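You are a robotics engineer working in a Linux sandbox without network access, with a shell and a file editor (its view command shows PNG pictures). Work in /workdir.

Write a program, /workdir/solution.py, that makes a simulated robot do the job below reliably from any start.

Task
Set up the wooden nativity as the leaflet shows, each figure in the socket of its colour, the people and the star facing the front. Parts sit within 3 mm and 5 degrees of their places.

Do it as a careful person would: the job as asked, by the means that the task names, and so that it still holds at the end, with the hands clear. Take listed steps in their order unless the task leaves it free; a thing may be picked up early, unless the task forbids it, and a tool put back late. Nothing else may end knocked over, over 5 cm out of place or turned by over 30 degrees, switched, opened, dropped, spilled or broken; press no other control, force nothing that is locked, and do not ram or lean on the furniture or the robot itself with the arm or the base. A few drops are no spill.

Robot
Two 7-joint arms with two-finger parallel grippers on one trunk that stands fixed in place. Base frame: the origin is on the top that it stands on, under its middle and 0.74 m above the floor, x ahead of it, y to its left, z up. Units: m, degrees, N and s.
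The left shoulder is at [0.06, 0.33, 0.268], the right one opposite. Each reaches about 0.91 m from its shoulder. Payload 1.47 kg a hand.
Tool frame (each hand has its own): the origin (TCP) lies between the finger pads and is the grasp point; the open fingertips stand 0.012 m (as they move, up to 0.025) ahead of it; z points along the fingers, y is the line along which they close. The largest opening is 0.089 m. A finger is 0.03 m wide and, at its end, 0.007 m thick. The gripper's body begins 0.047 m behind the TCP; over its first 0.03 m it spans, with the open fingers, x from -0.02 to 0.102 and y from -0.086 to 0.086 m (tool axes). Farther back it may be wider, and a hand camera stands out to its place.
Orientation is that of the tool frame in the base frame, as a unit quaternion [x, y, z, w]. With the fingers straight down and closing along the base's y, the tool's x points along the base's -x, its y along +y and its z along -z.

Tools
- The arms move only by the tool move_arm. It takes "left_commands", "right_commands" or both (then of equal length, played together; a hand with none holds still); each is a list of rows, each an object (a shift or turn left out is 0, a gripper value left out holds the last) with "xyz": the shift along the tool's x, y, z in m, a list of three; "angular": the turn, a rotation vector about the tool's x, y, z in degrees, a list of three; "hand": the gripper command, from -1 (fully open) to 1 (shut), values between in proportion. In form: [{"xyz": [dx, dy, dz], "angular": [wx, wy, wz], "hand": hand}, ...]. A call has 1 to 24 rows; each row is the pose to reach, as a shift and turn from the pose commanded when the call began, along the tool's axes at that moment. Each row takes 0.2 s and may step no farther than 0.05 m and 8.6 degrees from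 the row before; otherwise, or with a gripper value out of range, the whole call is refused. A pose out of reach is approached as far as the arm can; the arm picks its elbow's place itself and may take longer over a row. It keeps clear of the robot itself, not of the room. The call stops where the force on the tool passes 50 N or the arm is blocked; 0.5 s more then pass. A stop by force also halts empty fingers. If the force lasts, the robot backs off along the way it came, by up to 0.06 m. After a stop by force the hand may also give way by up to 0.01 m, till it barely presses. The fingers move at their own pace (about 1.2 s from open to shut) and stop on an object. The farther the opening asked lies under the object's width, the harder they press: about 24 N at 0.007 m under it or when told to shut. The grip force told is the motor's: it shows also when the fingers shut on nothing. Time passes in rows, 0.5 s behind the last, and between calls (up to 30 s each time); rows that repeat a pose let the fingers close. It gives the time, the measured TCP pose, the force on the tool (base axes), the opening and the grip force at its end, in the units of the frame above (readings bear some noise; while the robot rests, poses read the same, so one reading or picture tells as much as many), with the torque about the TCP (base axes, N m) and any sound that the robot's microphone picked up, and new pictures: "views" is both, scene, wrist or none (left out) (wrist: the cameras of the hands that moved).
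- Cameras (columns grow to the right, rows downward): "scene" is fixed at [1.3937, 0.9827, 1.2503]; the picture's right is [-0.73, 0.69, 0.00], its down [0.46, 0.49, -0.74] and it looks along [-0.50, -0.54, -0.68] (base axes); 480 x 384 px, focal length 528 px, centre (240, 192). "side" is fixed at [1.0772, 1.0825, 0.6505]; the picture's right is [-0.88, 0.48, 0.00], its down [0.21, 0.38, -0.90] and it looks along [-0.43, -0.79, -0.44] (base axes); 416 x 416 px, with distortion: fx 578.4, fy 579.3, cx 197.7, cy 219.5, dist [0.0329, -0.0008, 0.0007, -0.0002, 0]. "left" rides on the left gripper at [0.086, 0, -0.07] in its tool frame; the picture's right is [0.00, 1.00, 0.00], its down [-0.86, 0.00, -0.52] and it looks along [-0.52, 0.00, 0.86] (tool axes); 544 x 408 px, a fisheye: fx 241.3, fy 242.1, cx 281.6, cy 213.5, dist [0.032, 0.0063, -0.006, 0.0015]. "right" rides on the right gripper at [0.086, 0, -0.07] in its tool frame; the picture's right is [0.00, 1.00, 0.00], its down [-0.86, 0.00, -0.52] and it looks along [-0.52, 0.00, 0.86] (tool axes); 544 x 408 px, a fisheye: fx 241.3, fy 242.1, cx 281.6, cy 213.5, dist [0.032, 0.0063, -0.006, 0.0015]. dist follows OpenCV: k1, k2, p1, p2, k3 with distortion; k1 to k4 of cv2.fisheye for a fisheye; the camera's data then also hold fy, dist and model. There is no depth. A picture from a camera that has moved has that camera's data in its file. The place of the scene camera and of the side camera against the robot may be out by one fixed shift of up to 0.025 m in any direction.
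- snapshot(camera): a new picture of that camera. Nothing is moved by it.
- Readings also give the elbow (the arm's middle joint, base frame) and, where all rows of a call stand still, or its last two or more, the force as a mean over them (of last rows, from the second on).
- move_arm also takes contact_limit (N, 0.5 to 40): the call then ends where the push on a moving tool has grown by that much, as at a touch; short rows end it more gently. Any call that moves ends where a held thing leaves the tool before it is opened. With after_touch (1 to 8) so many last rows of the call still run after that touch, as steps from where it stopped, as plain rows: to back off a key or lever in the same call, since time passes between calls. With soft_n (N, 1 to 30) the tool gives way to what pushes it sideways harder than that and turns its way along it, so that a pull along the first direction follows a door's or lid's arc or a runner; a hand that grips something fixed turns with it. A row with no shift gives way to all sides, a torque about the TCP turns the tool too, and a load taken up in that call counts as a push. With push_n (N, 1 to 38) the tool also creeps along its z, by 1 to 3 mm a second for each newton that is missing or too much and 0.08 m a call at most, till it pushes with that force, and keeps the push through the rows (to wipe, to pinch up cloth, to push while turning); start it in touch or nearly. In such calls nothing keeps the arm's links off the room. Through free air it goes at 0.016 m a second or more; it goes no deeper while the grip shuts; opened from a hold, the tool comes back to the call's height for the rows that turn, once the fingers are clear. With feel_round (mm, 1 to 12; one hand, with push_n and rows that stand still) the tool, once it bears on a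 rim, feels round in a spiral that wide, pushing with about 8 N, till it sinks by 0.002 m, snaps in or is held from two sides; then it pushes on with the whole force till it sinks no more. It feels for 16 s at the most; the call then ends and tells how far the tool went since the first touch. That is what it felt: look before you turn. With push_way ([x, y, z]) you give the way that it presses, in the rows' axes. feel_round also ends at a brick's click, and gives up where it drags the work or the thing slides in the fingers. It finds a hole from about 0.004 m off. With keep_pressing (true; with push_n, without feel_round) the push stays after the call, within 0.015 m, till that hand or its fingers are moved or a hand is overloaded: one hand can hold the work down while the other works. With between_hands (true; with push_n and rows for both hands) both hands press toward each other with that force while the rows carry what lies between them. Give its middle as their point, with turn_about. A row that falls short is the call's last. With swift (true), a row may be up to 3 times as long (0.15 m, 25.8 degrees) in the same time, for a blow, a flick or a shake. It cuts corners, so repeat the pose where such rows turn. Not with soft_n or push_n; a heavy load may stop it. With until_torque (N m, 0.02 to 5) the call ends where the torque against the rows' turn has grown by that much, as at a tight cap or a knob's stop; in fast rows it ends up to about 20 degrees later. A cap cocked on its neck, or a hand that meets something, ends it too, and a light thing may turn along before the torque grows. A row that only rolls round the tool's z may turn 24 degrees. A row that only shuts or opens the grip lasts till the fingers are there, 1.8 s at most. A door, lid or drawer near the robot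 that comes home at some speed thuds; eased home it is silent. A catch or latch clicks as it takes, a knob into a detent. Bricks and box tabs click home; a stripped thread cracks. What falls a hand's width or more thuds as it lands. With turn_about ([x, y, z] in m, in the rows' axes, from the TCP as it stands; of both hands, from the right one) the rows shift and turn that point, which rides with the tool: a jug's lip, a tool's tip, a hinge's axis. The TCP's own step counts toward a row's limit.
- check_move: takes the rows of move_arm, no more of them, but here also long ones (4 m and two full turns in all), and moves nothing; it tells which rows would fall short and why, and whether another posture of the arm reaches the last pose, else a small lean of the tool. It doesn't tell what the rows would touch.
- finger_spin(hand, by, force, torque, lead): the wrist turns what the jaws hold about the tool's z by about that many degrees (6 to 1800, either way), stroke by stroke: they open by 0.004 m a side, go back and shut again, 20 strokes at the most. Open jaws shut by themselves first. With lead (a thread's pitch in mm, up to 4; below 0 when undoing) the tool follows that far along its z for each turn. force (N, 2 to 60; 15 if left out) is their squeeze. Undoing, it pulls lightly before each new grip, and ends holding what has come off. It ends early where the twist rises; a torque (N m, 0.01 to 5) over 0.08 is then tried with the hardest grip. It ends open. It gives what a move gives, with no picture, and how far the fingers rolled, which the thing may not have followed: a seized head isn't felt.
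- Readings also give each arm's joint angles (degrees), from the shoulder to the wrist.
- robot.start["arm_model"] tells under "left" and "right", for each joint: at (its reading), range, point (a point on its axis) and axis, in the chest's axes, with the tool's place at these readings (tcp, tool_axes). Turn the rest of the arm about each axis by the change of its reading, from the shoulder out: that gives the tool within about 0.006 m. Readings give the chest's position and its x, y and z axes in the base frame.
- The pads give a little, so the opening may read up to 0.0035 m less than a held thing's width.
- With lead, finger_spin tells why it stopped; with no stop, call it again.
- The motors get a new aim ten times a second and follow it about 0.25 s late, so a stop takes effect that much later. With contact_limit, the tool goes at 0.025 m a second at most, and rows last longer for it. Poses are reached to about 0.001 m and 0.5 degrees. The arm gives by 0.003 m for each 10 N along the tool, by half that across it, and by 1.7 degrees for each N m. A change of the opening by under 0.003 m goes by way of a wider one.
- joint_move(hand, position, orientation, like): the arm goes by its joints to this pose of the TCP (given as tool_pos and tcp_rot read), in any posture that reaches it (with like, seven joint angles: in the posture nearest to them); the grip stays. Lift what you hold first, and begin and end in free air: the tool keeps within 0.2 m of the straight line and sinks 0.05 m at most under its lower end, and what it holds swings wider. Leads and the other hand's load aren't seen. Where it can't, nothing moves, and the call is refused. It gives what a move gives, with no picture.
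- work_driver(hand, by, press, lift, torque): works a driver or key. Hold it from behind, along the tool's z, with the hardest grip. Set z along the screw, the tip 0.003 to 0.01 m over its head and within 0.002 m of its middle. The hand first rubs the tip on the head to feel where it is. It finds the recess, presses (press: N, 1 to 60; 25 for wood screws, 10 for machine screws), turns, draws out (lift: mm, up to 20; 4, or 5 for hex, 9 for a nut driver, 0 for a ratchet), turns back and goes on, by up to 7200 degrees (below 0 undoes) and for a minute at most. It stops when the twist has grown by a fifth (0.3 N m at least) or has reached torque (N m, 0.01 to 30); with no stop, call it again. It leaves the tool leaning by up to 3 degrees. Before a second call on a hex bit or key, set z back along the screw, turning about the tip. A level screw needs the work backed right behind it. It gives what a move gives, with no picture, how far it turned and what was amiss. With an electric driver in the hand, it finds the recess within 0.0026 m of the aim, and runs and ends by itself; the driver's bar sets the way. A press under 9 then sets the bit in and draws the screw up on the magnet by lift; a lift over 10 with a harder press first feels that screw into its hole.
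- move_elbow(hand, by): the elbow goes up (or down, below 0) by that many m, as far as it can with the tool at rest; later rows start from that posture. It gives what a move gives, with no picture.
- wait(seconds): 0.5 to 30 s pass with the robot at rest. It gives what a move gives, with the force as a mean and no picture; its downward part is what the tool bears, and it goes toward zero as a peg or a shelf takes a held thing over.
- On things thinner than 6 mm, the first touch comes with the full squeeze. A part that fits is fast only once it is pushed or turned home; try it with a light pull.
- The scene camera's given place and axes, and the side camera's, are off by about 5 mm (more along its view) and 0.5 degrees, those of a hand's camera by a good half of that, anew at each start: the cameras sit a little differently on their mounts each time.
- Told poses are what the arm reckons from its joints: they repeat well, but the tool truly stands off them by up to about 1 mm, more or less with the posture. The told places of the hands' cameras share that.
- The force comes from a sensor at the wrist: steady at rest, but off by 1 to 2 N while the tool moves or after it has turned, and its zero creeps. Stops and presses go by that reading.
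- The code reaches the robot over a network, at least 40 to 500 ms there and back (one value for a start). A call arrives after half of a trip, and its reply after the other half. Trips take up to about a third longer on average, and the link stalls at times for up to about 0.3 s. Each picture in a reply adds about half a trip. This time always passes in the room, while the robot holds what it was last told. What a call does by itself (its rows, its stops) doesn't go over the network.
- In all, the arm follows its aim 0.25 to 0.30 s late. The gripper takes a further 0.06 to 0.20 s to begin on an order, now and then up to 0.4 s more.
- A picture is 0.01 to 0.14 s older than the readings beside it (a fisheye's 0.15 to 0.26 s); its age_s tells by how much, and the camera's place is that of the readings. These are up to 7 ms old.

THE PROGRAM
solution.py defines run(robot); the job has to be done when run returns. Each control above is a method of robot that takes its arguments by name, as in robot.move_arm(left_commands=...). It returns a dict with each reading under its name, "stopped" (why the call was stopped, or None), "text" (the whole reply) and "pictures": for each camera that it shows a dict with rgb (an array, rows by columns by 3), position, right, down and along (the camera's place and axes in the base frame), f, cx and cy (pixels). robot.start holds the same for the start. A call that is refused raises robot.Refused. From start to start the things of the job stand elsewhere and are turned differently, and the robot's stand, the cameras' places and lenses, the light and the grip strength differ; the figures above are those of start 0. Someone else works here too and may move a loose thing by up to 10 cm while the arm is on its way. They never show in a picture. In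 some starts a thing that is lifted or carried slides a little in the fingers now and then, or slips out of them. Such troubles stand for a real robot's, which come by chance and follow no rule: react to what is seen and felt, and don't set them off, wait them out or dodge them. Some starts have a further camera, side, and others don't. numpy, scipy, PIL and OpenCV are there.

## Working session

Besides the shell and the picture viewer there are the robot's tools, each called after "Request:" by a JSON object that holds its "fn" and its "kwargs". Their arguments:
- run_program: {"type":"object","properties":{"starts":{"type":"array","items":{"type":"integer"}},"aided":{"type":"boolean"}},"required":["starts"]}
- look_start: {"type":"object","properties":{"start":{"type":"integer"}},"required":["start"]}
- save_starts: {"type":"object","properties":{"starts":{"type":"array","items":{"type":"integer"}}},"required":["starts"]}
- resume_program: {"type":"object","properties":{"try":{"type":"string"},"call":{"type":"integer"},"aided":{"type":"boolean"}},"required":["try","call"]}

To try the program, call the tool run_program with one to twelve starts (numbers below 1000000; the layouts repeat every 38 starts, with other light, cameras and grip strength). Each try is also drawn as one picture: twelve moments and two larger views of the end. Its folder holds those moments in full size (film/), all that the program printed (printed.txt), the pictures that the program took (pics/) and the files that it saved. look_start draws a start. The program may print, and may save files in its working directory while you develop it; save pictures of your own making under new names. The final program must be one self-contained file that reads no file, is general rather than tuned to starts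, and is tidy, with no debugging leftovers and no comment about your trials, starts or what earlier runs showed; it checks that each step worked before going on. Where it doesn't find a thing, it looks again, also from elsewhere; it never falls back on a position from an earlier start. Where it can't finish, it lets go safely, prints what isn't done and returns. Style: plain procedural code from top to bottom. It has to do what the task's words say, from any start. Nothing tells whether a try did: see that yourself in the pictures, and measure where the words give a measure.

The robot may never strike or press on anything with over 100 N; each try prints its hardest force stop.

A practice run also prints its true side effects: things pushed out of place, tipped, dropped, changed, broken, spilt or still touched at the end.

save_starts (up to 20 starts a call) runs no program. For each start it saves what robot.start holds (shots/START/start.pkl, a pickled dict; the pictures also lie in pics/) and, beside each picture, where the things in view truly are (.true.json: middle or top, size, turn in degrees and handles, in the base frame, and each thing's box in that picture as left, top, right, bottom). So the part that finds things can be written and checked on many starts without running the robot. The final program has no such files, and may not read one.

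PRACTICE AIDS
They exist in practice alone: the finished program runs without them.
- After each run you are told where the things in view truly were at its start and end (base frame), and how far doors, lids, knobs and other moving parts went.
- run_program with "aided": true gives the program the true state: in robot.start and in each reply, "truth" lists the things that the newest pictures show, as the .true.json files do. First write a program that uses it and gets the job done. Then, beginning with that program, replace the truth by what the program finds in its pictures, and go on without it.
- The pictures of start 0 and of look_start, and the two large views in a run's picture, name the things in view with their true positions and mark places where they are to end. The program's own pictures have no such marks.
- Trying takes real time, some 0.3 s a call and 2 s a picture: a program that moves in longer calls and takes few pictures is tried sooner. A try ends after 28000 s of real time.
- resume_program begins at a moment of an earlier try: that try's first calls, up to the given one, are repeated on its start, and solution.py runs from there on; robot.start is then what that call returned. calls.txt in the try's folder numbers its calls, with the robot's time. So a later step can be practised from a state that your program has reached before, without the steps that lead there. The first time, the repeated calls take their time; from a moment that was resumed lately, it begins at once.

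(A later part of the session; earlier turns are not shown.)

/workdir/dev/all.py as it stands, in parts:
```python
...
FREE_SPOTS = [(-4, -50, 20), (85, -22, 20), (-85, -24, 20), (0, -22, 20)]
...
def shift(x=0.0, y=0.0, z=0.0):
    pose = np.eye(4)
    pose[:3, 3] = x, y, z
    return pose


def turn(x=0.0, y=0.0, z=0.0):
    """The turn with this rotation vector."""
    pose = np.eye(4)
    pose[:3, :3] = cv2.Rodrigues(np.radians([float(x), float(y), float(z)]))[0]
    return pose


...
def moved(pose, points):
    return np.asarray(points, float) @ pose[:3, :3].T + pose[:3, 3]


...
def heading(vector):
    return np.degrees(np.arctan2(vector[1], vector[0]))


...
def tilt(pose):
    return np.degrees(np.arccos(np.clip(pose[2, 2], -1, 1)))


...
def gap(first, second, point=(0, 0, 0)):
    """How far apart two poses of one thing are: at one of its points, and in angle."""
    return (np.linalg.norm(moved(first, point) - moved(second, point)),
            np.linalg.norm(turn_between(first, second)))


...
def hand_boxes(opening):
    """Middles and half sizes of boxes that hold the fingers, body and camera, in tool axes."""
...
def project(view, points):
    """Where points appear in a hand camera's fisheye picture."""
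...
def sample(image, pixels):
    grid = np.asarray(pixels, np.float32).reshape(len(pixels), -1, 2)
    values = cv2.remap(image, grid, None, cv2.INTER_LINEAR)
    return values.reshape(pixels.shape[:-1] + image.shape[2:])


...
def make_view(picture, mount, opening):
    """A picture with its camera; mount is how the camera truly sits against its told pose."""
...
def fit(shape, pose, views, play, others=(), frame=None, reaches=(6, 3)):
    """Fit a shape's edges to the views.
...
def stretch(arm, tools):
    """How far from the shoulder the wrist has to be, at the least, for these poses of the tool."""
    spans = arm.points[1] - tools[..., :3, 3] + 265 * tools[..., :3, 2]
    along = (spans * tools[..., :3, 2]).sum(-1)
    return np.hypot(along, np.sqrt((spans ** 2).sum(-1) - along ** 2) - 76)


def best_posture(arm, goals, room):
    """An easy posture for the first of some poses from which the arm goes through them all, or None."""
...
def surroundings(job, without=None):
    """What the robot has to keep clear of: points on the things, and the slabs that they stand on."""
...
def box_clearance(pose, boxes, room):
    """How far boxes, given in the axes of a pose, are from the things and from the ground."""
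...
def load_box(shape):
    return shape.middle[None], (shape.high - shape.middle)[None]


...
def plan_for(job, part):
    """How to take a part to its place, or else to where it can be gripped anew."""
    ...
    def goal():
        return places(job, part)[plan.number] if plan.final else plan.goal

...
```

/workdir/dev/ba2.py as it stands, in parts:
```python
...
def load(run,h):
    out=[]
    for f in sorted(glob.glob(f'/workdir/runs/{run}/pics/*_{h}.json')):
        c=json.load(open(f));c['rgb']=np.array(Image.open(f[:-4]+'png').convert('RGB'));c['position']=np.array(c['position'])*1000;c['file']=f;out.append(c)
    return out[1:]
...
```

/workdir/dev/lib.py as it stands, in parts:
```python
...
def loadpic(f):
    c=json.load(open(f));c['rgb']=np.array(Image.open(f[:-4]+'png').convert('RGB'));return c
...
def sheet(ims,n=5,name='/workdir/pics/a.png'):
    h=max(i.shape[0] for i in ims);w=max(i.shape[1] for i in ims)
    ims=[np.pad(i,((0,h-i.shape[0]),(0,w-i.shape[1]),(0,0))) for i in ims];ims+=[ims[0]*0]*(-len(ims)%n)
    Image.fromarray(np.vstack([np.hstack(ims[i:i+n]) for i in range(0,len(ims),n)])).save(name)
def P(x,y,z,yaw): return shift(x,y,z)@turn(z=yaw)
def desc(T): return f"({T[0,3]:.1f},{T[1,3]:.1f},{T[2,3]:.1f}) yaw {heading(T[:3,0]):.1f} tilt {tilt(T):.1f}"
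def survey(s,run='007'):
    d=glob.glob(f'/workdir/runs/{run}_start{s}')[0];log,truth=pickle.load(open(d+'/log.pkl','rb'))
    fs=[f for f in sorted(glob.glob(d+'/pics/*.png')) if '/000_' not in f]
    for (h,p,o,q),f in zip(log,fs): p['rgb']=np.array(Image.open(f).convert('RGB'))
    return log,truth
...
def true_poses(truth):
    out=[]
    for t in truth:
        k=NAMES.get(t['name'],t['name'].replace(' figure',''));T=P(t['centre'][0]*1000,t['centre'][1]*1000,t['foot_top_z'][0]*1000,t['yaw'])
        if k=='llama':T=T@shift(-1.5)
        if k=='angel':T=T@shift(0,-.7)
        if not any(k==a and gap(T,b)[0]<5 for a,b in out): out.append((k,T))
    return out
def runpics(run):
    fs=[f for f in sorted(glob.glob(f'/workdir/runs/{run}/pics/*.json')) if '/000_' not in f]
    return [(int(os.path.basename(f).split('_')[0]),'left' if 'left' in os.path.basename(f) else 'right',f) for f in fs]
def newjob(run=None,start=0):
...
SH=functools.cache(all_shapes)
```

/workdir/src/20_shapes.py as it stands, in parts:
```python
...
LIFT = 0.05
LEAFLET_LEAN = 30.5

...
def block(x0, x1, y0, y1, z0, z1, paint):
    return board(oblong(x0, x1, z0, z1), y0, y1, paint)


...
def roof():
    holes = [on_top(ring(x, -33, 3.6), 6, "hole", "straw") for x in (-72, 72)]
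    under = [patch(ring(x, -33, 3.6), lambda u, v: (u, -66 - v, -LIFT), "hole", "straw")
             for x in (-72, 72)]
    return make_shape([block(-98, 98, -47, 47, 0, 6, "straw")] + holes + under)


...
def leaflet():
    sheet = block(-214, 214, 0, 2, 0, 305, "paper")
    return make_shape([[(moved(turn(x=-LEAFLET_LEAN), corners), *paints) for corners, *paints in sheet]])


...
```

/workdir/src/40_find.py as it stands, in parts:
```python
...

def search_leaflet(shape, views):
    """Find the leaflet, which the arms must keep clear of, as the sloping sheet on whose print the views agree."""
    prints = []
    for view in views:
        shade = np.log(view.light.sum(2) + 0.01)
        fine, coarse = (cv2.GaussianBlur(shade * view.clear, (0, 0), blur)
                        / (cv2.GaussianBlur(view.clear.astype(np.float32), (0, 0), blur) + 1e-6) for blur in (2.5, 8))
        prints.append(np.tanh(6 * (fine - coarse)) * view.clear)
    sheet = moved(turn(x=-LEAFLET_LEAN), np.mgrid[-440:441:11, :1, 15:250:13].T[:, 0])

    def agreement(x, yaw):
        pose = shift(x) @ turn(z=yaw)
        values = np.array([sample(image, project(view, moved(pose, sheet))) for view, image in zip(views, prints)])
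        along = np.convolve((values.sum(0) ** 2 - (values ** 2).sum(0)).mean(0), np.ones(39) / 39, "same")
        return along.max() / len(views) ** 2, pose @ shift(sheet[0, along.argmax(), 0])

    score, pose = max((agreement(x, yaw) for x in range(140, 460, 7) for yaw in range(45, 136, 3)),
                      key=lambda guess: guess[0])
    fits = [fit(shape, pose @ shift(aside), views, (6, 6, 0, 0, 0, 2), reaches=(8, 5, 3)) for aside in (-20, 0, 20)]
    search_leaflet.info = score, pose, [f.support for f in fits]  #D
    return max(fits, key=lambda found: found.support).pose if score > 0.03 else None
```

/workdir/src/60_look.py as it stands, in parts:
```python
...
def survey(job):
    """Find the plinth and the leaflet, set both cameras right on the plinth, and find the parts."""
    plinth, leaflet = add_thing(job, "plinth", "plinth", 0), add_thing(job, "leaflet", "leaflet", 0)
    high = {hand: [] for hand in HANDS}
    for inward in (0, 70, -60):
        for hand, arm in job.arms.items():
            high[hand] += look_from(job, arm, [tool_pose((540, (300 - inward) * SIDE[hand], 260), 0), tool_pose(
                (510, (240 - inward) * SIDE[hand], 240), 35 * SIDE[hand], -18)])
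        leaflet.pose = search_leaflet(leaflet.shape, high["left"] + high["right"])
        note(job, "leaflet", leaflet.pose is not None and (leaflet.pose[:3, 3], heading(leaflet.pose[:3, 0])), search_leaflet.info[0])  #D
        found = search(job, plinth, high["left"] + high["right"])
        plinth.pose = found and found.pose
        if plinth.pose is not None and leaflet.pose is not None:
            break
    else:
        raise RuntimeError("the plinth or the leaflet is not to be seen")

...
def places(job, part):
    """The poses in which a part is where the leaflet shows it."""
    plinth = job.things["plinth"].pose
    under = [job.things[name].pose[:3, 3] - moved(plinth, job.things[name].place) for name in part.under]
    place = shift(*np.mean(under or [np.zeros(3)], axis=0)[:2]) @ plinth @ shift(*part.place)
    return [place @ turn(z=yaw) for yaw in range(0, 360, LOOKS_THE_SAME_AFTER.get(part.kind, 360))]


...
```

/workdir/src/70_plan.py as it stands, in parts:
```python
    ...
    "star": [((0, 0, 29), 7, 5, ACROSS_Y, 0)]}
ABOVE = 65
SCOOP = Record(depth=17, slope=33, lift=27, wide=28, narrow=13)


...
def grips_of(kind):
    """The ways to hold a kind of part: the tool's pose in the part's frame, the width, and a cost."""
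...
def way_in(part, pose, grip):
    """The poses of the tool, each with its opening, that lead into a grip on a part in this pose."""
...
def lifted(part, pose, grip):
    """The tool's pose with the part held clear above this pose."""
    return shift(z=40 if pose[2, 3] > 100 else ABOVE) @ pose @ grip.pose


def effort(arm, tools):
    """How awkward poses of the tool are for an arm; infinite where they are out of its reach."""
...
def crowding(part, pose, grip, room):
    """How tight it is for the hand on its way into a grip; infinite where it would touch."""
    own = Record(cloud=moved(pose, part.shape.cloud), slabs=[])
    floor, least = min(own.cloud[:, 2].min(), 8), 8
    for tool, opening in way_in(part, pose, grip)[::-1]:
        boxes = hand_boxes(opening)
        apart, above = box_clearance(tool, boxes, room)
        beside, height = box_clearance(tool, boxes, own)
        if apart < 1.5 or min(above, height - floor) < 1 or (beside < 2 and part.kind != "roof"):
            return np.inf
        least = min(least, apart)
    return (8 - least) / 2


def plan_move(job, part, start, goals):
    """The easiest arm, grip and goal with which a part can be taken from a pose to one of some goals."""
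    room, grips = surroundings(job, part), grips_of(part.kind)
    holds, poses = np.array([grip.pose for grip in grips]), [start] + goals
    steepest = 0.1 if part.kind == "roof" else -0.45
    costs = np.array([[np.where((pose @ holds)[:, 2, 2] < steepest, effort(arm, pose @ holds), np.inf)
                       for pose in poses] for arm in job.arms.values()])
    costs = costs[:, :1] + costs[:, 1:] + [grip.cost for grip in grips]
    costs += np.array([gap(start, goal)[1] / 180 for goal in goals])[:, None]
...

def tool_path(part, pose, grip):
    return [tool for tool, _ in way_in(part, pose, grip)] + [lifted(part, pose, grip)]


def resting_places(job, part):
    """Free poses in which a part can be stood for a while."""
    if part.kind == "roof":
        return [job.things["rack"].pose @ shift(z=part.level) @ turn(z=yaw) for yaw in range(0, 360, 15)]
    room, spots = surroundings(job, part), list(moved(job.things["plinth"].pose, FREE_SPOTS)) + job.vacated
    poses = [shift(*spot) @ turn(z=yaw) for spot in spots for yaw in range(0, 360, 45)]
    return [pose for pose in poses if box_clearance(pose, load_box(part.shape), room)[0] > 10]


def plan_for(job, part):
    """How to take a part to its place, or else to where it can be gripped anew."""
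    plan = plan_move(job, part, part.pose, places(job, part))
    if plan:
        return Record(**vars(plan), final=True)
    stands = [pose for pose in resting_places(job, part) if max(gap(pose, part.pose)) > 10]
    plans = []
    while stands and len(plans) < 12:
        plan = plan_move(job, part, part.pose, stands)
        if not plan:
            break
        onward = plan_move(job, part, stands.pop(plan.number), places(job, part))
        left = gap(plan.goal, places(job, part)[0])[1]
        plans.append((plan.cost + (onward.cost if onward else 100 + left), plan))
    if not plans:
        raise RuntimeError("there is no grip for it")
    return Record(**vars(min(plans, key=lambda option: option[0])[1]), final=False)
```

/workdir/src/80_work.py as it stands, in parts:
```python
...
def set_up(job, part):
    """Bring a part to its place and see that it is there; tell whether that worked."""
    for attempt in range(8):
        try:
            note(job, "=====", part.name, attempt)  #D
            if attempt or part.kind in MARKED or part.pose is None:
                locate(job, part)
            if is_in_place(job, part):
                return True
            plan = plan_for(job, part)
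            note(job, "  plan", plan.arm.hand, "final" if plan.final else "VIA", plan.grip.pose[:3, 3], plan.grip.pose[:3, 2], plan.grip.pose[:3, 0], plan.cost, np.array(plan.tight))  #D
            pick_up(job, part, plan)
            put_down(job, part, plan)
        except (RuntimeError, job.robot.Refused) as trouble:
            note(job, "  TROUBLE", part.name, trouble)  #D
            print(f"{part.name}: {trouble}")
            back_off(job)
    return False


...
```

View /workdir/pics/a.png

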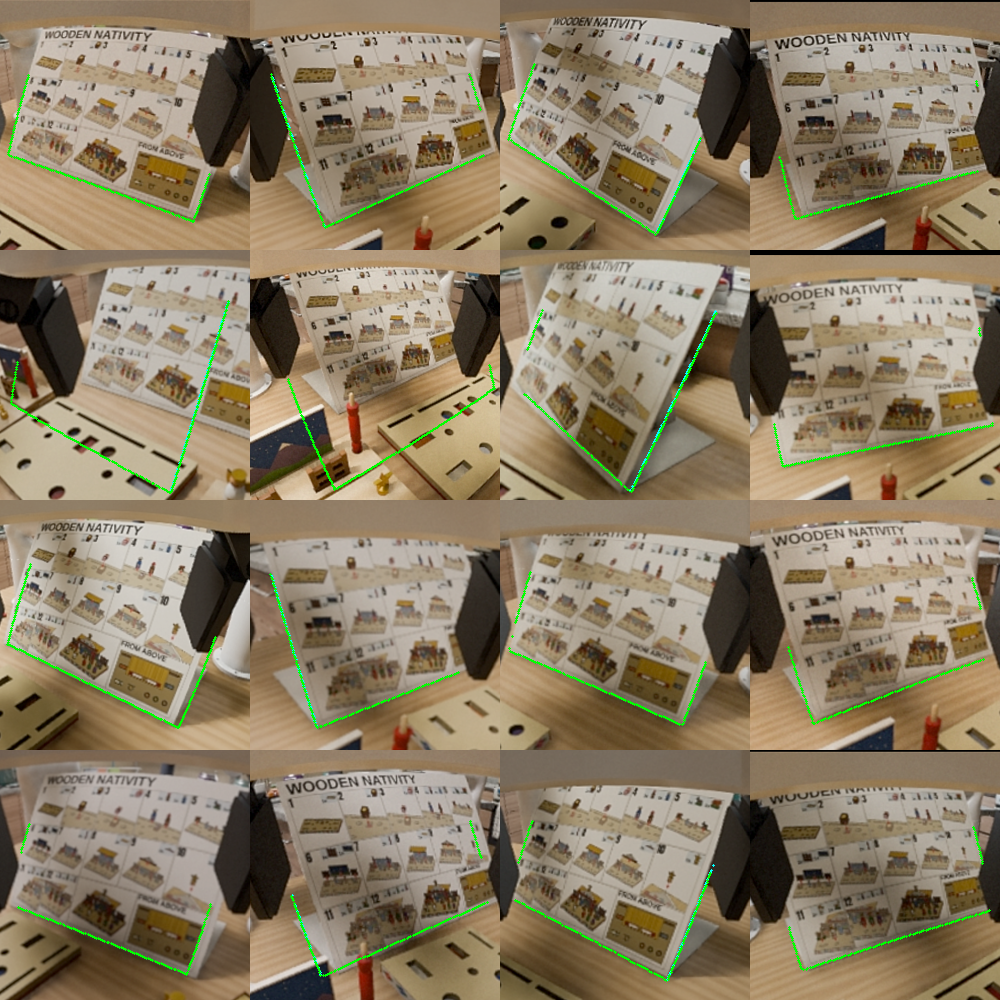

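```bash
cd /workdir/dev; python3 - <<'E'
from lib import *
from scipy.optimize import minimize
ims=[]
for s in (0,1,20,7):
    run=f'008_start{s}';a,m=pickle.load(open(f'/workdir/runs/{run}/survey.pkl','rb'))
    vs=[make_view(loadpic(f),m[h],88.8) for c,h,f in runpics(run)[1:4:2]];T=a['leaflet']
    pr=[]
    for v in vs:
        sh=np.log(v.light.sum(2)+.01);pr.append(np.tanh(4*(cv2.GaussianBlur(sh,(0,0),1.5)-cv2.GaussianBlur(sh,(0,0),6)))*v.clear)
    g=np.mgrid[-190:191:3,:1,20:250:3].T[:,0]
    Q=lambda p:T@shift(0,-p[0])@turn(z=p[1])@turn(x=-p[2])
    f=lambda p:-np.prod([sample(i,project(v,moved(Q(p),g))) for v,i in zip(vs,pr)],0).mean()
    r=min((minimize(f,[d,0,l],method='Nelder-Mead',options=dict(initial_simplex=np.array([d,0,l])+np.r_[np.zeros((1,3)),np.diag([4,1,2])])) for d in (0,12,24) for l in(26,30,34)),key=lambda r:r.fun);print(s,r.x,r.fun)
    G=np.mgrid[-250:250,:1,330:-30:-1].T[:,0]
    ims+=[(sample(v.rgb,project(v,moved(Q(r.x),G)))*255).astype('u1') for v in vs]
for i in ims: cv2.rectangle(i,(40,33),(460,330),(0,255,0),1)
sheet(ims[:6],2)
E
```

```text
0 [ 4.82  0.05 30.72] -0.3039541244506836
1 [10.97 -0.24 30.2 ] -0.31632187962532043
20 [ 9.14 -0.08 30.22] -0.24724596738815308
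7 [ 5.53  0.34 30.68] -0.31586894392967224
```

View /workdir/pics/a.png

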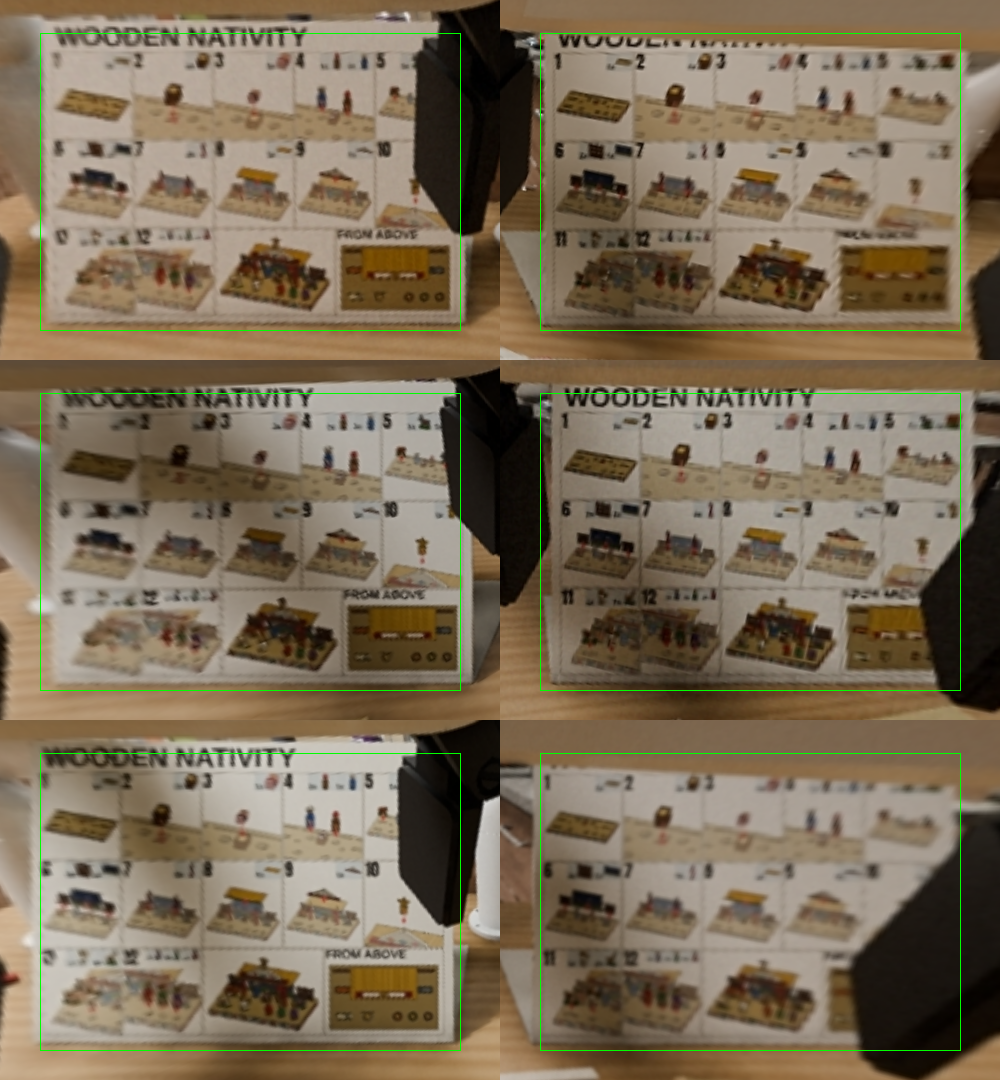

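```bash
cd /workdir && python3 - <<'E'
p='src/40_find.py';s=open(p).read()
i=s.index("def search_leaflet")
s=s[:i]+'''def search_leaflet(shape, left_views, right_views):
    """Find the leaflet, which the arms have to clear: the slope on whose print both hands agree."""
    for view in left_views + right_views:
        shade, clear = np.log(view.light.sum(2) + 0.01), view.clear.astype(np.float32)
        fine, coarse = (gaussian_filter(shade * clear, blur) / (gaussian_filter(clear, blur) + 1e-6)
                        for blur in (2.5, 8))
        view.pattern = np.tanh(6 * (fine - coarse)) * clear
    sheet = moved(turn(x=-LEAFLET_LEAN), np.mgrid[-440:441:10, :1, 20:270:10].T[:, 0])

    def agreement(x, yaw):
        pose = shift(x) @ turn(z=yaw)
        left, right = (np.mean([sample(view.pattern, project(view, moved(pose, sheet))) for view in views], 0)
                       for views in (left_views, right_views))
        along = np.convolve((left * right).mean(0), np.ones(42) / 42, "same")
        return along.max(), pose @ shift(sheet[0, along.argmax(), 0])

    score, pose = max((agreement(x, yaw) for x in range(140, 460, 5) for yaw in range(44, 137, 2)),
                      key=lambda guess: guess[0])
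    fits = [fit(shape, pose @ shift(aside), left_views + right_views, (6, 1, 0, 0, 0, 1), frame=pose)
            for aside in range(-42, 43, 7)]
    search_leaflet.info = score, pose, [f.support for f in fits]  #D
    return max(fits, key=lambda found: found.support).pose if score > 0.06 else None


'''
open(p,'w').write(s)
p='src/20_shapes.py';s=open(p).read()
s=s.replace('block(-214, 214, 0, 2, 0, 305, "paper")','block(-210, 210, 0, 2, 7, 313, "paper")').replace("LEAFLET_LEAN = 30.5","LEAFLET_LEAN = 30")
open(p,'w').write(s)
p='src/60_look.py';s=open(p).read()
s=s.replace('search_leaflet(leaflet.shape, high["left"] + high["right"])','search_leaflet(leaflet.shape, high["left"], high["right"])')
open(p,'w').write(s)
E
cd dev; python3 - <<'E'
from lib import *
for s in (0,1,2,3,20,10,26,7):
    run=f'008_start{s}';vs=[make_view(loadpic(f),np.eye(4),88.8) for c,h,f in runpics(run)[:4]];t=time.time()
    T=search_leaflet(SH()['leaflet'],vs[:2],vs[2:]);sc,p,su=search_leaflet.info;print(s,round(sc,3),desc(p),T is not None and desc(T),np.array(su),round(time.time()-t,1))
    if s!=10:
        f=f'/workdir/runs/{run}/survey.pkl';a,b=pickle.load(open(f,'rb'));a['leaflet']=T;pickle.dump((a,b),open(f,'wb'))
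E
cat > t8.py <<'E'
from lib import *
for run in sys.argv[1:]:
    job=newjob(run);print('--',run)
    for part in job.parts:
        for k in range(4):
            t=time.time()
            try: plan=plan_for(job,part)
            except RuntimeError as e: print(part.name,'FAIL',e,round(time.time()-t,1));break
            a,b=part.pose@plan.grip.pose,plan.goal@plan.grip.pose;ax=2 if part.kind=='roof' else 0
            if len(sys.argv)==2 or not plan.final or k or plan.cost>6 or time.time()-t>3: print(f"{part.name:12s}",plan.arm.hand,'final' if plan.final else 'VIA '+desc(plan.goal),plan.grip.pose[:3,3].round(),f"lean {180-tilt(a):.0f} head {heading(a[:3,ax]):.0f}>{heading(b[:3,ax]):.0f} cost {plan.cost:.1f}",np.array(plan.tight),round(time.time()-t,1))
            part.pose=plan.goal
            if plan.final:break
        part.pose=places(job,part)[0]
E
python3 t8.py 008_start0; python3 t8.py 008_start{1,2,3,20,26,7}
```

```text
0 0.17 (283.6,40.0,0.0) yaw 92.0 tilt 0.0 (281.3,42.6,0.0) yaw 93.2 tilt 0.0 [0.47 0.47 0.47 0.47 0.48 0.66 0.65 0.66 0.61 0.58 0.47 0.51 0.5 ] 1.9
1 0.186 (306.7,9.8,0.0) yaw 80.0 tilt 0.0 (300.9,-0.7,0.0) yaw 79.1 tilt 0.0 [0.51 0.47 0.54 0.81 0.81 0.81 0.54 0.54 0.51 0.49 0.48 0.51 0.5 ] 1.7
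2 0.156 (272.9,29.9,0.0) yaw 94.0 tilt 0.0 (274.7,25.7,-0.0) yaw 94.2 tilt 0.0 [0.44 0.43 0.41 0.45 0.58 0.58 0.58 0.58 0.57 0.41 0.43 0.44 0.47] 1.8
3 0.161 (326.2,-48.1,0.0) yaw 74.0 tilt 0.0 (319.6,-67.1,0.0) yaw 73.7 tilt 0.0 [0.47 0.47 0.57 0.58 0.58 0.38 0.39 0.35 0.28 0.28 0.27 0.28 0.26] 1.8
20 0.167 (321.7,50.0,0.0) yaw 88.0 tilt 0.0 (322.4,49.3,-0.0) yaw 88.0 tilt 0.0 [0.41 0.4  0.41 0.51 0.51 0.57 0.57 0.57 0.47 0.49 0.44 0.44 0.44] 1.7
10 0.145 (285.7,20.0,0.0) yaw 88.0 tilt 0.0 (284.2,14.5,-0.0) yaw 88.4 tilt 0.0 [0.35 0.34 0.49 0.49 0.54 0.58 0.58 0.44 0.38 0.38 0.35 0.38 0.38] 1.7
26 0.157 (309.0,30.0,0.0) yaw 92.0 tilt 0.0 (303.1,24.9,0.0) yaw 93.4 tilt 0.0 [0.32 0.31 0.34 0.43 0.5  0.53 0.52 0.47 0.47 0.34 0.33 0.37 0.37] 1.8
7 0.18 (282.9,-19.9,0.0) yaw 84.0 tilt 0.0 (287.7,-26.2,-0.0) yaw 84.8 tilt 0.0 [0.49 0.46 0.53 0.44 0.67 0.67 0.67 0.6  0.52 0.5  0.51 0.51 0.5 ] 1.8
-- 008_start0
manger       left final [ 0. -0. 41.] lean 0 head -40>-0 cost 1.2 [0. 0.] 0.0
baby         left final [ 0. -0. 33.] lean 0 head -2>-0 cost 4.4 [0.   2.52] 0.1
mother       left final [-7. -4. 43.] lean 0 head -59>-60 cost 1.9 [0. 0.] 0.3
father       left final [ 0. -0. 43.] lean 0 head -50>-75 cost 1.0 [0. 0.] 0.2
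ox           left final [-1. -0. 52.] lean 0 head -90>-90 cost 2.3 [0. 0.] 0.0
donkey       left final [ 1. -0. 47.] lean 0 head -90>-90 cost 0.8 [0. 0.] 0.0
wall         right final [ 0.  0. 93.] lean 0 head 90>90 cost 1.3 [0. 0.] 0.0
left fence   right final [-0. -0. 61.] lean 0 head 90>90 cost 1.0 [0. 0.] 0.0
right fence  right final [-0. -0. 61.] lean 0 head 91>90 cost 1.6 [0. 0.] 0.0
left post    right final [ 0.  0. 87.] lean 0 head 13>15 cost 0.9 [0. 0.] 0.1
right post   right final [-0.  0. 87.] lean 0 head 57>60 cost 1.6 [0. 0.] 0.0
roof FAIL there is no grip for it 1.4
gable        right final [ 0.  0. 41.] lean 0 head -81>90 cost 2.5 [0. 0.] 0.0
star         right final [ 0.  0. 47.] lean 0 head 121>90 cost 2.1 [0. 0.] 0.0
llama        left VIA (561.7,59.6,20.0) yaw 180.0 tilt 0.0 [-13.   0.  41.] lean 30 head -90>-0 cost 11.2 [2.14 0.  ] 8.3
llama        right final [-3. -0. 46.] lean 15 head -0>-90 cost 6.6 [0. 0.] 0.1
angel        left final [ 0. -8. 48.] lean 0 head -0>-0 cost 5.4 [0.  2.5] 0.6
red king     left final [ 0. -4. 42.] lean 15 head -2>-0 cost 2.4 [0. 0.] 0.3
green king   left final [ 6. -6. 43.] lean 0 head 46>45 cost 2.0 [0.   0.42] 0.3
purple king  left final [ 0.  0. 43.] lean 0 head 59>60 cost 0.5 [0. 0.] 0.2
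Still running in the background as job /tmp/bash_jobs.1000/68c0da2117d5 (pid 2883).
```

```bash
cd /workdir/dev; ps aux | grep t8 | head -3; kill -INT $(pgrep -f "t8.py 008" | tail -1); sleep 2; tail -40 /tmp/bash_jobs.1000/68c0da2117d5/stdout | sed -n '/008_start1/,$p'; tail -20 /tmp/bash_jobs.1000/68c0da2117d5/stderr
```

```text
agent     2906  0.0  0.0   4320  2644 ?        S    01:53   0:00 grep t8
-- 008_start1
roof FAIL there is no grip for it 1.4
llama        left final [-4. -0. 51.] lean 15 head -90>2 cost 7.2 [0. 0.] 0.2
angel        left final [ 0. -8. 48.] lean 0 head 1>92 cost 6.4 [0.  2.5] 0.7
-- 008_start2
baby         left final [-0.  0. 33.] lean 0 head -27>-180 cost 6.3 [0.   2.52] 0.1
roof FAIL there is no grip for it 1.5
llama        left VIA (511.9,10.9,20.0) yaw -135.0 tilt 0.0 [-15.   0.  37.] lean 45 head -90>45 cost 9.7 [2.05 0.  ] 7.0
llama        right final [-11.  -0.  44.] lean 15 head 45>-90 cost 5.9 [0.54 0.  ] 0.0
-- 008_start3
roof FAIL there is no grip for it 1.2
llama        left VIA (562.1,9.5,20.0) yaw -135.0 tilt 0.0 [-13.   0.  41.] lean 30 head -90>45 cost 8.5 [2.37 0.  ] 5.4
llama        right final [-11.  -0.  44.] lean 15 head 45>-90 cost 7.5 [0.55 0.  ] 0.1
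-- 008_start20
roof FAIL there is no grip for it 1.0
angel        left final [ 0. -8. 48.] lean 0 head 0>-96 cost 6.0 [0.  2.5] 0.4
green king   left VIA (531.4,-29.8,20.0) yaw -45.0 tilt 0.0 [ 9. -9. 45.] lean 15 head 45>-90 cost 7.9 [0.   2.61] 350.0
green king   right final [ 9. -9. 45.] lean 15 head -90>-51 cost 8.6 [2.61 0.  ] 2.0
Traceback (most recent call last):
  File "/workdir/dev/t8.py", line 7, in <module>
    try: plan=plan_for(job,part)
              ~~~~~~~~^^^^^^^^^^
  File "/workdir/dev/all.py", line 1553, in plan_for
    plan = plan_move(job, part, part.pose, stands)
  File "/workdir/dev/all.py", line 1524, in plan_move
    if (cost + tightness(0, grip) < least and cost + tightness(0, grip) + tightness(goal + 1, grip) < least
                                                                          ~~~~~~~~~^^^^^^^^^^^^^^^^
  File "/workdir/dev/all.py", line 1512, in tightness
    return crowding(part, poses[pose], grips[grip], room)
  File "/workdir/dev/all.py", line 1492, in crowding
    apart, above = box_clearance(tool, boxes, room)
                   ~~~~~~~~~~~~~^^^^^^^^^^^^^^^^^^^
  File "/workdir/dev/all.py", line 1074, in box_clearance
    excess = abs(points[near, None] - middles) - halves
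             ~~~^^^^^^^^^^^^^^^^^^^^^^^^^^^^^^
KeyboardInterrupt
```

```bash
cd /workdir && python3 - <<'E'
p='src/70_plan.py';s=open(p).read()
i=s.index("def plan_move(")
s=s[:i]+'''def tool_path(part, pose, grip):
    return [tool for tool, _ in way_in(part, pose, grip)] + [lifted(part, pose, grip)]


def first_move(job, part, goals, stands):
    """The first move of the easiest way to one of some goals, directly or by way of one stand.

    costs holds, for each pose, what each arm's grips cost there.  These begin as guesses, and only
    those on the way that looks easiest are worked out, till that way has no guess left in it.
    """
    room, poses, grips = surroundings(job, part), [part.pose] + goals + stands, grips_of(part.kind)
    tools = np.array(poses)[:, None] @ np.array([grip.pose for grip in grips])
    costs = np.where(tools[..., 2, 2] < (0.1 if part.kind == "roof" else -0.45),
                     [grip.cost / 2 + 1 for grip in grips], np.inf)
    costs += np.array([gap(part.pose, pose)[1] / 180 for pose in poses])[:, None]
    costs = np.hstack([costs + effort(arm, tools) for arm in job.arms.values()])
    ends = 1 + len(goals)
    useful = np.isfinite(costs[:ends]).any(0)
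    choices = list(itertools.compress(itertools.product(job.arms.values(), grips), useful))
    costs, known = costs[:, useful], set()
    while choices:
        last, goal = costs[1:ends].min(0), 1 + costs[1:ends].argmin(0)
        choice, total = (costs[0] + last).argmin(), (costs[0] + last).min()
        way = [(0, choice), (goal[choice], choice)]
        if stands and total > costs[0].min() + last.min() + DETOUR:
            there, onward = costs[0] + costs[ends:], costs[ends:] + last
            totals = there.min(1) + onward.min(1) + DETOUR
            if totals.min() < total:
                stand, total = totals.argmin(), totals.min()
                choice, second = there[stand].argmin(), onward[stand].argmin()
                way = [(0, choice), (goal[second], second), (ends + stand, second), (ends + stand, choice)]
        if total == np.inf:
            break
        if known.issuperset(way):
            (arm, grip), end = choices[choice], way[-1][0]
            job.info = len(known), total, [crowding(part, poses[p], choices[c][1], room) for p, c in way]  #D
            return Record(arm=arm, grip=grip, goal=poses[end], number=end - 1)
        pose, choice = next(step for step in way if step not in known)
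        known.add((pose, choice))
        arm, grip = choices[choice]
        costs[pose, choice] += crowding(part, poses[pose], grip, room) - 1
        if costs[pose, choice] < np.inf and best_posture(arm, tool_path(part, poses[pose], grip), room) is None:
            costs[pose, choice] = np.inf
    return None


def free_stands(job, part):
    """Free poses in which a part can be stood for a while."""
    if part.kind == "roof":
        return [job.things["rack"].pose @ shift(z=part.level) @ turn(z=yaw) for yaw in range(0, 360, 15)]
    room, spots = surroundings(job, part), list(moved(job.things["plinth"].pose, FREE_SPOTS)) + job.vacated
    poses = [shift(*spot) @ turn(z=yaw) for spot in spots for yaw in range(0, 360, 45)]
    return [pose for pose in poses if box_clearance(pose, load_box(part.shape), room)[0] > 10]


def plan_for(job, part):
    """How to take a part to its place, or else to where it can be gripped anew."""
    goals = places(job, part)
    plan = first_move(job, part, goals, free_stands(job, part))
    if not plan:
        raise RuntimeError("there is no grip for it")
    plan.final = plan.number < len(goals)
    return plan


'''
s=s.replace("ABOVE = 65\n","ABOVE = 65\nDETOUR = 3\n")
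open(p,'w').write(s)
p='src/80_work.py';s=open(p).read()
s=s.replace("plan.cost, np.array(plan.tight))","job.info[0], job.info[1], np.array(job.info[2]))")
open(p,'w').write(s)
p='dev/t8.py';s=open(p).read()
s=s.replace("plan.cost","job.info[1]").replace("np.array(plan.tight)","np.array(job.info[2]),job.info[0]").replace("job.info[1]>6","job.info[1]>7")
open(p,'w').write(s)
E
cd dev; timeout 100 python3 - <<'E'
from lib import *
job=newjob('008_start0');roof=job.things['roof']
for p in job.parts[:11]: p.pose=places(job,p)[0]
room=surroundings(job,roof);G=grips_of('roof');print(len(G));goal=places(job,roof)[0];arm=job.arms['right']
for g in G:
    if abs(heading(g.pose[:3,2]))<1 and abs(g.pose[1,3])<15:
        for T in (roof.pose,goal):
            print(g.pose[:3,3],g.pose[:3,0],np.array([box_clearance(t,hand_boxes(o),room) for t,o in way_in(roof,T,g)]).round().tolist(),[round(stretch(arm,t)) for t in tool_path(roof,T,g)],best_posture(arm,tool_path(roof,T,g),room))
E
```

```text
792
[-105.68  -14.      3.  ] [0. 1. 0.] [[30.0, 52.0], [30.0, 22.0], [30.0, 3.0], [30.0, 10.0], [30.0, 10.0], [30.0, 11.0]] [569, 570, 558, 570, 583, 594, 604] [-24.97  48.52  -0.05  79.98  49.46  86.63 135.16]
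[-105.68  -14.      3.  ] [0. 1. 0.] [[5.0, 31.0], [6.0, 31.0], [3.0, 31.0]] [377, 376, 377, 365] [  0.26  35.04  -0.05 125.56  90.4   89.88 109.43]
[-105.68  -14.      3.  ] [-0. -1. -0.] [[30.0, 52.0], [30.0, 22.0], [30.0, 3.0], [30.0, 10.0], [30.0, 10.0], [30.0, 11.0]] [569, 570, 558, 570, 583, 594, 604] [-25.02  48.5    0.05  79.96  49.44  86.62 -44.77]
[-105.68  -14.      3.  ] [-0. -1. -0.] [[5.0, 31.0], [6.0, 31.0], [3.0, 31.0]] [377, 376, 377, 365] [  0.18  35.     0.03 125.55  90.39  89.87 -70.52]
[-105.68   -7.      3.  ] [0. 1. 0.] [[30.0, 52.0], [30.0, 22.0], [30.0, 3.0], [30.0, 10.0], [30.0, 10.0], [30.0, 11.0]] [563, 564, 552, 564, 577, 589, 598] [-25.19  47.27  -0.07  82.11  49.37  86.2  134.37]
[-105.68   -7.      3.  ] [0. 1. 0.] [[6.0, 31.0], [6.0, 31.0], [3.0, 31.0]] [370, 370, 370, 358] [  0.26  34.35  -0.05 126.94  90.4   89.88 108.74]
[-105.68   -7.      3.  ] [-0. -1. -0.] [[30.0, 52.0], [30.0, 22.0], [30.0, 3.0], [30.0, 10.0], [30.0, 10.0], [30.0, 11.0]] [563, 564, 552, 564, 577, 589, 598] [-25.25  47.26   0.05  82.1   49.34  86.19 -45.56]
[-105.68   -7.      3.  ] [-0. -1. -0.] [[6.0, 31.0], [6.0, 31.0], [3.0, 31.0]] [370, 370, 370, 358] [  0.19  34.31   0.03 126.93  90.4   89.87 -71.21]
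[-105.68    0.      3.  ] [0. 1. 0.] [[30.0, 52.0], [30.0, 22.0], [30.0, 3.0], [30.0, 10.0], [30.0, 10.0], [30.0, 11.0]] [556, 558, 546, 558, 571, 583, 593] [-25.43  46.07  -0.07  84.18  49.27  85.78 133.6 ]
[-105.68    0.      3.  ] [0. 1. 0.] [[11.0, 31.0], [6.0, 31.0], [5.0, 31.0]] [363, 363, 364, 351] [  0.27  33.67  -0.05 128.31  90.41  89.88 108.05]
[-105.68    0.      3.  ] [-0. -1. -0.] [[30.0, 52.0], [30.0, 22.0], [30.0, 3.0], [30.0, 10.0], [30.0, 10.0], [30.0, 11.0]] [556, 558, 546, 558, 571, 583, 593] [-25.5   46.05   0.05  84.16  49.24  85.77 -46.33]
[-105.68    0.      3.  ] [-0. -1. -0.] [[11.0, 31.0], [6.0, 31.0], [5.0, 31.0]] [363, 363, 364, 351] [  0.2   33.62   0.02 128.3   90.41  89.88 -71.89]
[-105.68    7.      3.  ] [0. 1. 0.] [[30.0, 52.0], [30.0, 22.0], [30.0, 3.0], [30.0, 10.0], [30.0, 10.0], [30.0, 11.0]] [550, 552, 540, 552, 565, 577, 587] [-25.68  44.89  -0.07  86.17  49.17  85.39 132.85]
[-105.68    7.      3.  ] [0. 1. 0.] [[13.0, 31.0], [9.0, 31.0], [2.0, 31.0]] [357, 357, 357, 344] [  0.28  33.    -0.05 129.66  90.42  89.89 107.37]
[-105.68    7.      3.  ] [-0. -1. -0.] [[30.0, 52.0], [30.0, 22.0], [30.0, 3.0], [30.0, 10.0], [30.0, 10.0], [30.0, 11.0]] [550, 552, 540, 552, 565, 577, 587] [-25.74  44.87   0.05  86.16  49.14  85.37 -47.08]
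[-105.68    7.      3.  ] [-0. -1. -0.] [[13.0, 31.0], [9.0, 31.0], [2.0, 31.0]] [357, 357, 357, 344] [  0.21  32.95   0.02 129.65  90.42  89.88 -72.58]
[-105.68   14.      3.  ] [0. 1. 0.] [[30.0, 52.0], [30.0, 22.0], [30.0, 3.0], [30.0, 10.0], [30.0, 10.0], [30.0, 11.0]] [544, 546, 533, 545, 559, 571, 581] [-25.93  43.75  -0.07  88.12  49.06  85.01 132.12]
[-105.68   14.      3.  ] [0. 1. 0.] [[18.0, 31.0], [11.0, 31.0], [2.0, 31.0]] [350, 350, 351, 338] [  0.29  32.34  -0.05 131.    90.43  89.89 106.69]
[-105.68   14.      3.  ] [-0. -1. -0.] [[30.0, 52.0], [30.0, 22.0], [30.0, 3.0], [30.0, 10.0], [30.0, 10.0], [30.0, 11.0]] [544, 546, 533, 545, 559, 571, 581] [-26.    43.73   0.05  88.1   49.03  85.   -47.81]
[-105.68   14.      3.  ] [-0. -1. -0.] [[18.0, 31.0], [11.0, 31.0], [2.0, 31.0]] [350, 350, 351, 338] [  0.22  32.29   0.01 130.99  90.43  89.89 -73.26]
```

```bash
cd /workdir/dev; timeout 100 python3 t8.py 008_start0 | tail -9; timeout 300 python3 t8.py 008_start{1,2,3,20,26,7}
```

```text
roof FAIL there is no grip for it 1.2
gable        right final [ 0.  0. 41.] lean 0 head -81>90 cost 2.5 [0. 0.] 2 0.0
star         right final [ 0.  0. 47.] lean 0 head 121>90 cost 2.1 [0. 0.] 3 0.1
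llama        left VIA (561.7,59.6,20.0) yaw 180.0 tilt 0.0 [-13.   0.  41.] lean 30 head -90>-0 cost 20.8 [2.14 0.   0.   0.  ] 719 1.9
llama        right final [-3. -0. 46.] lean 15 head -0>-90 cost 6.6 [0. 0.] 57 0.2
angel        left final [ 0. -8. 48.] lean 0 head -0>-0 cost 5.4 [0.  2.5] 152 0.4
red king     left final [ 0. -8. 43.] lean 0 head -2>-0 cost 2.9 [0.   1.03] 30 0.3
green king   left final [ 6. -6. 43.] lean 0 head 46>45 cost 2.0 [0.   0.42] 64 0.4
purple king  left final [ 0.  0. 43.] lean 0 head 44>45 cost 2.0 [0.   1.56] 16 0.2
-- 008_start1
roof FAIL there is no grip for it 1.4
llama        left final [-3. -0. 46.] lean 15 head -90>2 cost 7.7 [1.66 0.  ] 69 0.3
-- 008_start2
roof FAIL there is no grip for it 1.2
llama        left VIA (511.9,10.9,20.0) yaw -135.0 tilt 0.0 [-15.   0.  37.] lean 45 head -90>45 cost 18.6 [2.05 0.   0.54 0.  ] 1165 3.2
llama        right final [-11.  -0.  44.] lean 15 head 45>-90 cost 5.9 [0.54 0.  ] 30 0.1
-- 008_start3
roof FAIL there is no grip for it 0.9
llama        left VIA (562.1,9.5,20.0) yaw -135.0 tilt 0.0 [-13.   0.  41.] lean 30 head -90>45 cost 19.0 [2.37 0.   0.55 0.  ] 489 1.2
llama        right final [-11.  -0.  44.] lean 15 head 45>-90 cost 7.5 [0.55 0.  ] 63 0.1
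-- 008_start20
roof FAIL there is no grip for it 1.2
green king   left VIA (531.4,-29.8,20.0) yaw -45.0 tilt 0.0 [ 9. -9. 45.] lean 15 head 45>-90 cost 20.6 [0.   0.   2.61 2.61] 4360 17.3
green king   right final [ 9. -9. 45.] lean 15 head -90>-51 cost 8.6 [2.61 0.  ] 994 3.0
purple king  left VIA (531.4,-29.8,20.0) yaw -45.0 tilt 0.0 [ 9. -9. 45.] lean 15 head 44>-90 cost 22.2 [0.   0.   2.61 2.61] 4737 20.0
purple king  right final [ 9. -9. 45.] lean 15 head -90>-51 cost 10.3 [2.61 0.  ] 1139 3.3
-- 008_start26
roof FAIL there is no grip for it 1.1
-- 008_start7
roof FAIL there is no grip for it 0.8
llama        left VIA (562.7,-40.1,20.0) yaw 180.0 tilt 0.0 [-3. -0. 46.] lean 15 head -91>-0 cost 13.5 [1.85 0.   0.   0.  ] 490 1.4
llama        right final [-3. -0. 46.] lean 15 head -0>-90 cost 3.8 [0. 0.] 7 0.0
```

```bash
cd /workdir/dev; timeout 100 python3 - <<'E'
from lib import *
job=newjob('008_start0');roof=job.things['roof']
for p in job.parts[:11]: p.pose=places(job,p)[0]
room=surroundings(job,roof);G=grips_of('roof');goal=places(job,roof)[0];arm=job.arms['right']
for g in G:
    if abs(heading(g.pose[:3,2]))<1 and abs(g.pose[1,3])<1:
        for T in (roof.pose,goal): print(crowding(roof,T,g,room),effort(arm,T@g.pose),(T@g.pose)[2,2],stretch(arm,T@g.pose),np.array([box_clearance(t,hand_boxes(o),Record(cloud=room.cloud,slabs=[]))[1] for t,o in way_in(roof,T,g)]))
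for run in ('008_start0','008_start1','008_start20','008_start7','008_start26'):
  job=newjob(run);roof=job.things['roof'];print(run)
  for p in job.parts[:11]: p.pose=places(job,p)[0]
  room=surroundings(job,roof)
  for T in (roof.pose,places(job,roof)[0]):
    ok={}
    for g in G[::2]:
        if crowding(roof,T,g,room)<9 and stretch(arm,T@g.pose)<700 and best_posture(arm,tool_path(roof,T,g),room) is not None: ok.setdefault(round(heading(g.pose[:3,2])),[]).append(g.rim[:2].round().astype(int).tolist())
    print({k:(v[0],v[-1]) for k,v in ok.items()})
E
```

```text
inf 7.359287792240548 -1.2137222108129678e-08 611.8924655193763 [56.54 26.54  7.48 10.02 10.29 10.94]
1.4351851858028786 6.337008288534211 6.20475850484268e-10 363.9670136349611 [50.93 50.93 50.93]
inf 6.062374196088901 -1.2137222108129678e-08 611.8924655193763 [56.54 26.54  7.48 10.02 10.29 10.94]
1.4351851858028786 5.220882842731855 6.20475850484268e-10 363.9670136349611 [50.93 50.93 50.93]
008_start0
{}
{0: ([-98, -14], [-98, 14]), 15: ([-98, -48], [-102, 31]), 30: ([-97, -48], [-105, 28]), 45: ([-92, -53], [-102, -43]), -30: ([-105, -28], [-104, 36]), -15: ([-102, -38], [-98, 48])}
008_start1
{}
{-90: ([-98, 47], [98, 47])}
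008_start20
{}
{60: ([50, -54], [-55, -54]), 75: ([44, -51], [-50, -51]), 90: ([98, -47], [-98, -47]), 105: ([50, -51], [-44, -51]), 120: ([55, -54], [-50, -54])}
008_start7
{}
{0: ([-98, -14], [-98, 14]), 15: ([-98, -48], [-102, -27]), 30: ([-97, -48], [-105, 28]), 45: ([-92, -53], [-102, -43]), -30: ([-105, -28], [-104, 36]), -15: ([-102, -38], [-98, 48])}
008_start26
{}
{60: ([50, -54], [-55, -54]), 75: ([44, -51], [-50, -51]), 90: ([98, -47], [-98, -47]), 105: ([50, -51], [-44, -51]), 120: ([99, -46], [-50, -54])}
```

```bash
cd /workdir && python3 - <<'E'
p='src/70_plan.py';s=open(p).read()
s=s.replace("    floor, least = min(own.cloud[:, 2].min(), 8), 8\n","    floor, least = own.cloud[:, 2].min() * (own.cloud[:, 2].min() < 10), 8\n")
s=s.replace("    return shift(z=40 if pose[2, 3] > 100 else ABOVE) @ pose @ grip.pose","    return shift(z=40 if part.kind == \"roof\" else ABOVE) @ way_in(part, pose, grip)[-1][0]")
s=s.replace("    tools = np.array(poses)[:, None] @ np.array","    tools = (shift(z=ABOVE) @ poses)[:, None] @ np.array")
open(p,'w').write(s)
E
cd dev; cat > t9.py <<'E'
from lib import *
# roof plans on all layouts, from the saved truth
for s in range(38):
    job=newjob('008_start0',s);tr=[]
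    for f in glob.glob(f'/workdir/shots/{s}/pics/*.true.json'):
        d=json.load(open(f));tr+=d if isinstance(d,list) else d['things']
    tp=dict(true_poses([t for t in tr if 'centre' in t and 'foot_top_z' in t]))
    if 'roof' not in tp: print(s,'no roof');continue
    job.things['plinth'].pose=tp['plinth'];roof=job.things['roof'];roof.pose=tp['roof'];job.things['rack'].pose=shift(z=-28)@tp['roof']
    yaw=heading(tp['plinth'][:3,0]);half=95 if abs(yaw-90)<45 else 160
    job.things['leaflet'].pose=P(min(tp['plinth'][0,3]-half-40,330),tp['plinth'][1,3],0,90)
    for k in('gable','star'): job.things[k].pose=tp.get(k)
    for p in job.parts[:11]: p.pose=places(job,p)[0]
    for p in job.parts[14:]: p.pose=tp.get(p.kind)
    out=f"{s} plinth {yaw:.0f} roof {roof.pose[:2,3].round()}"
    for k in range(3):
        t=time.time()
        try: plan=plan_for(job,roof)
        except RuntimeError: out+=' FAIL';break
        out+=f" | {plan.arm.hand} rim {plan.grip.rim[:2].round()} head {heading((roof.pose@plan.grip.pose)[:3,2]):.0f}>{heading((plan.goal@plan.grip.pose)[:3,2]):.0f} cost {job.info[1]:.0f} {np.array(job.info[2]).max():.1f} {time.time()-t:.0f}s"
        roof.pose=plan.goal
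        if plan.final:break
    print(out)
E
timeout 550 python3 t9.py
```

```text
0 plinth 90 roof [ 615. -266.] | right rim [-98.   0.] head 90>90 cost 11 1.4 0s
1 plinth -178 roof [ 618. -255.] | right rim [-97.  48.] head 45>90 cost 36 2.5 3s | right rim [-98.  47.] head 45>92 cost 19 2.5 1s
2 plinth 90 roof [ 565. -302.] | right rim [-98.   0.] head 93>90 cost 11 1.4 0s
3 plinth 90 roof [ 618. -305.] | right rim [-98.   0.] head 90>90 cost 13 1.4 0s
4 plinth 90 roof [ 611. -353.] | right rim [-98.   0.] head 87>90 cost 13 1.4 0s
5 plinth 90 roof [ 637. -346.] | right rim [-99.  41.] head 81>75 cost 15 3.2 0s
6 plinth 90 roof [ 633. -352.] | right rim [-99.  41.] head 80>75 cost 15 3.2 0s
7 plinth 90 roof [ 628. -350.] | right rim [-102.  -16.] head 78>75 cost 16 2.1 1s
8 plinth -168 roof [ 612. -361.] FAIL
9 plinth 90 roof [ 611. -351.] | right rim [-98.   0.] head 87>90 cost 13 1.4 0s
10 plinth 180 roof [ 618. -255.] FAIL
11 plinth 90 roof [ 639. -348.] | right rim [-99.  41.] head 78>75 cost 15 3.2 0s
12 plinth 92 roof [ 623. -310.] | right rim [-98.   0.] head 90>92 cost 13 1.4 0s
13 plinth 90 roof [ 627. -262.] | right rim [-98.   0.] head 87>90 cost 11 1.4 0s
14 plinth 90 roof [ 618. -305.] | right rim [-98.   0.] head 90>90 cost 13 1.4 0s
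15 plinth -176 roof [ 618. -355.] FAIL
16 plinth 6 roof [ 568. -415.] FAIL
17 plinth 92 roof [ 618. -355.] | right rim [-102.  -16.] head 75>77 cost 14 2.1 0s
18 plinth 92 roof [ 629. -259.] | right rim [-98.   0.] head 89>92 cost 11 1.4 0s
19 plinth 89 roof [ 618. -322.] | right rim [-98.   0.] head 89>89 cost 13 1.4 0s
20 plinth -6 roof [ 627. -254.] | right rim [-98.  42.] head 92>-43 cost 37 2.9 8s | right rim [ 55. -54.] head 77>114 cost 16 2.9 1s
21 plinth 90 roof [ 609. -377.] | right rim [-98.   0.] head 84>90 cost 13 1.4 0s
22 plinth 90 roof [ 618. -355.] | right rim [-102.  -16.] head 75>75 cost 14 2.1 0s
23 plinth 90 roof [ 621. -370.] | right rim [-102.  -16.] head 73>75 cost 14 2.1 0s
24 plinth 90 roof [ 576. -312.] | right rim [-98.   0.] head 91>90 cost 11 1.4 0s
25 plinth 91 roof [ 618. -355.] | right rim [-102.  -16.] head 75>76 cost 14 2.1 0s
26 plinth -3 roof [ 568. -305.] | right rim [-98. -35.] head 90>45 cost 34 2.6 6s | right rim [-55. -54.] head 105>57 cost 18 2.6 1s
27 plinth 90 roof [ 557. -363.] | right rim [-98.   0.] head 87>90 cost 11 1.4 0s
28 plinth 90 roof [ 618. -355.] | right rim [-102.  -16.] head 75>75 cost 14 2.1 0s
29 plinth -176 roof [ 618. -255.] FAIL
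30 plinth 1 roof [ 621. -358.] FAIL
31 plinth -1 roof [ 627. -310.] FAIL
32 plinth 87 roof [ 627. -317.] | right rim [-98.   0.] head 89>87 cost 13 1.4 0s
33 plinth 90 roof [ 629. -253.] | right rim [-98.   0.] head 91>90 cost 12 1.4 0s
34 plinth 90 roof [ 618. -355.] | right rim [-102.  -16.] head 75>75 cost 14 2.1 0s
35 plinth 90 roof [ 618. -355.] | right rim [-102.  -16.] head 75>75 cost 14 2.1 0s
36 plinth 90 roof [ 612. -354.] | right rim [-102.  -16.] head 75>75 cost 14 2.1 0s
37 plinth 90 roof [ 631. -353.] | right rim [-99.  41.] head 75>75 cost 15 3.2 0s
```

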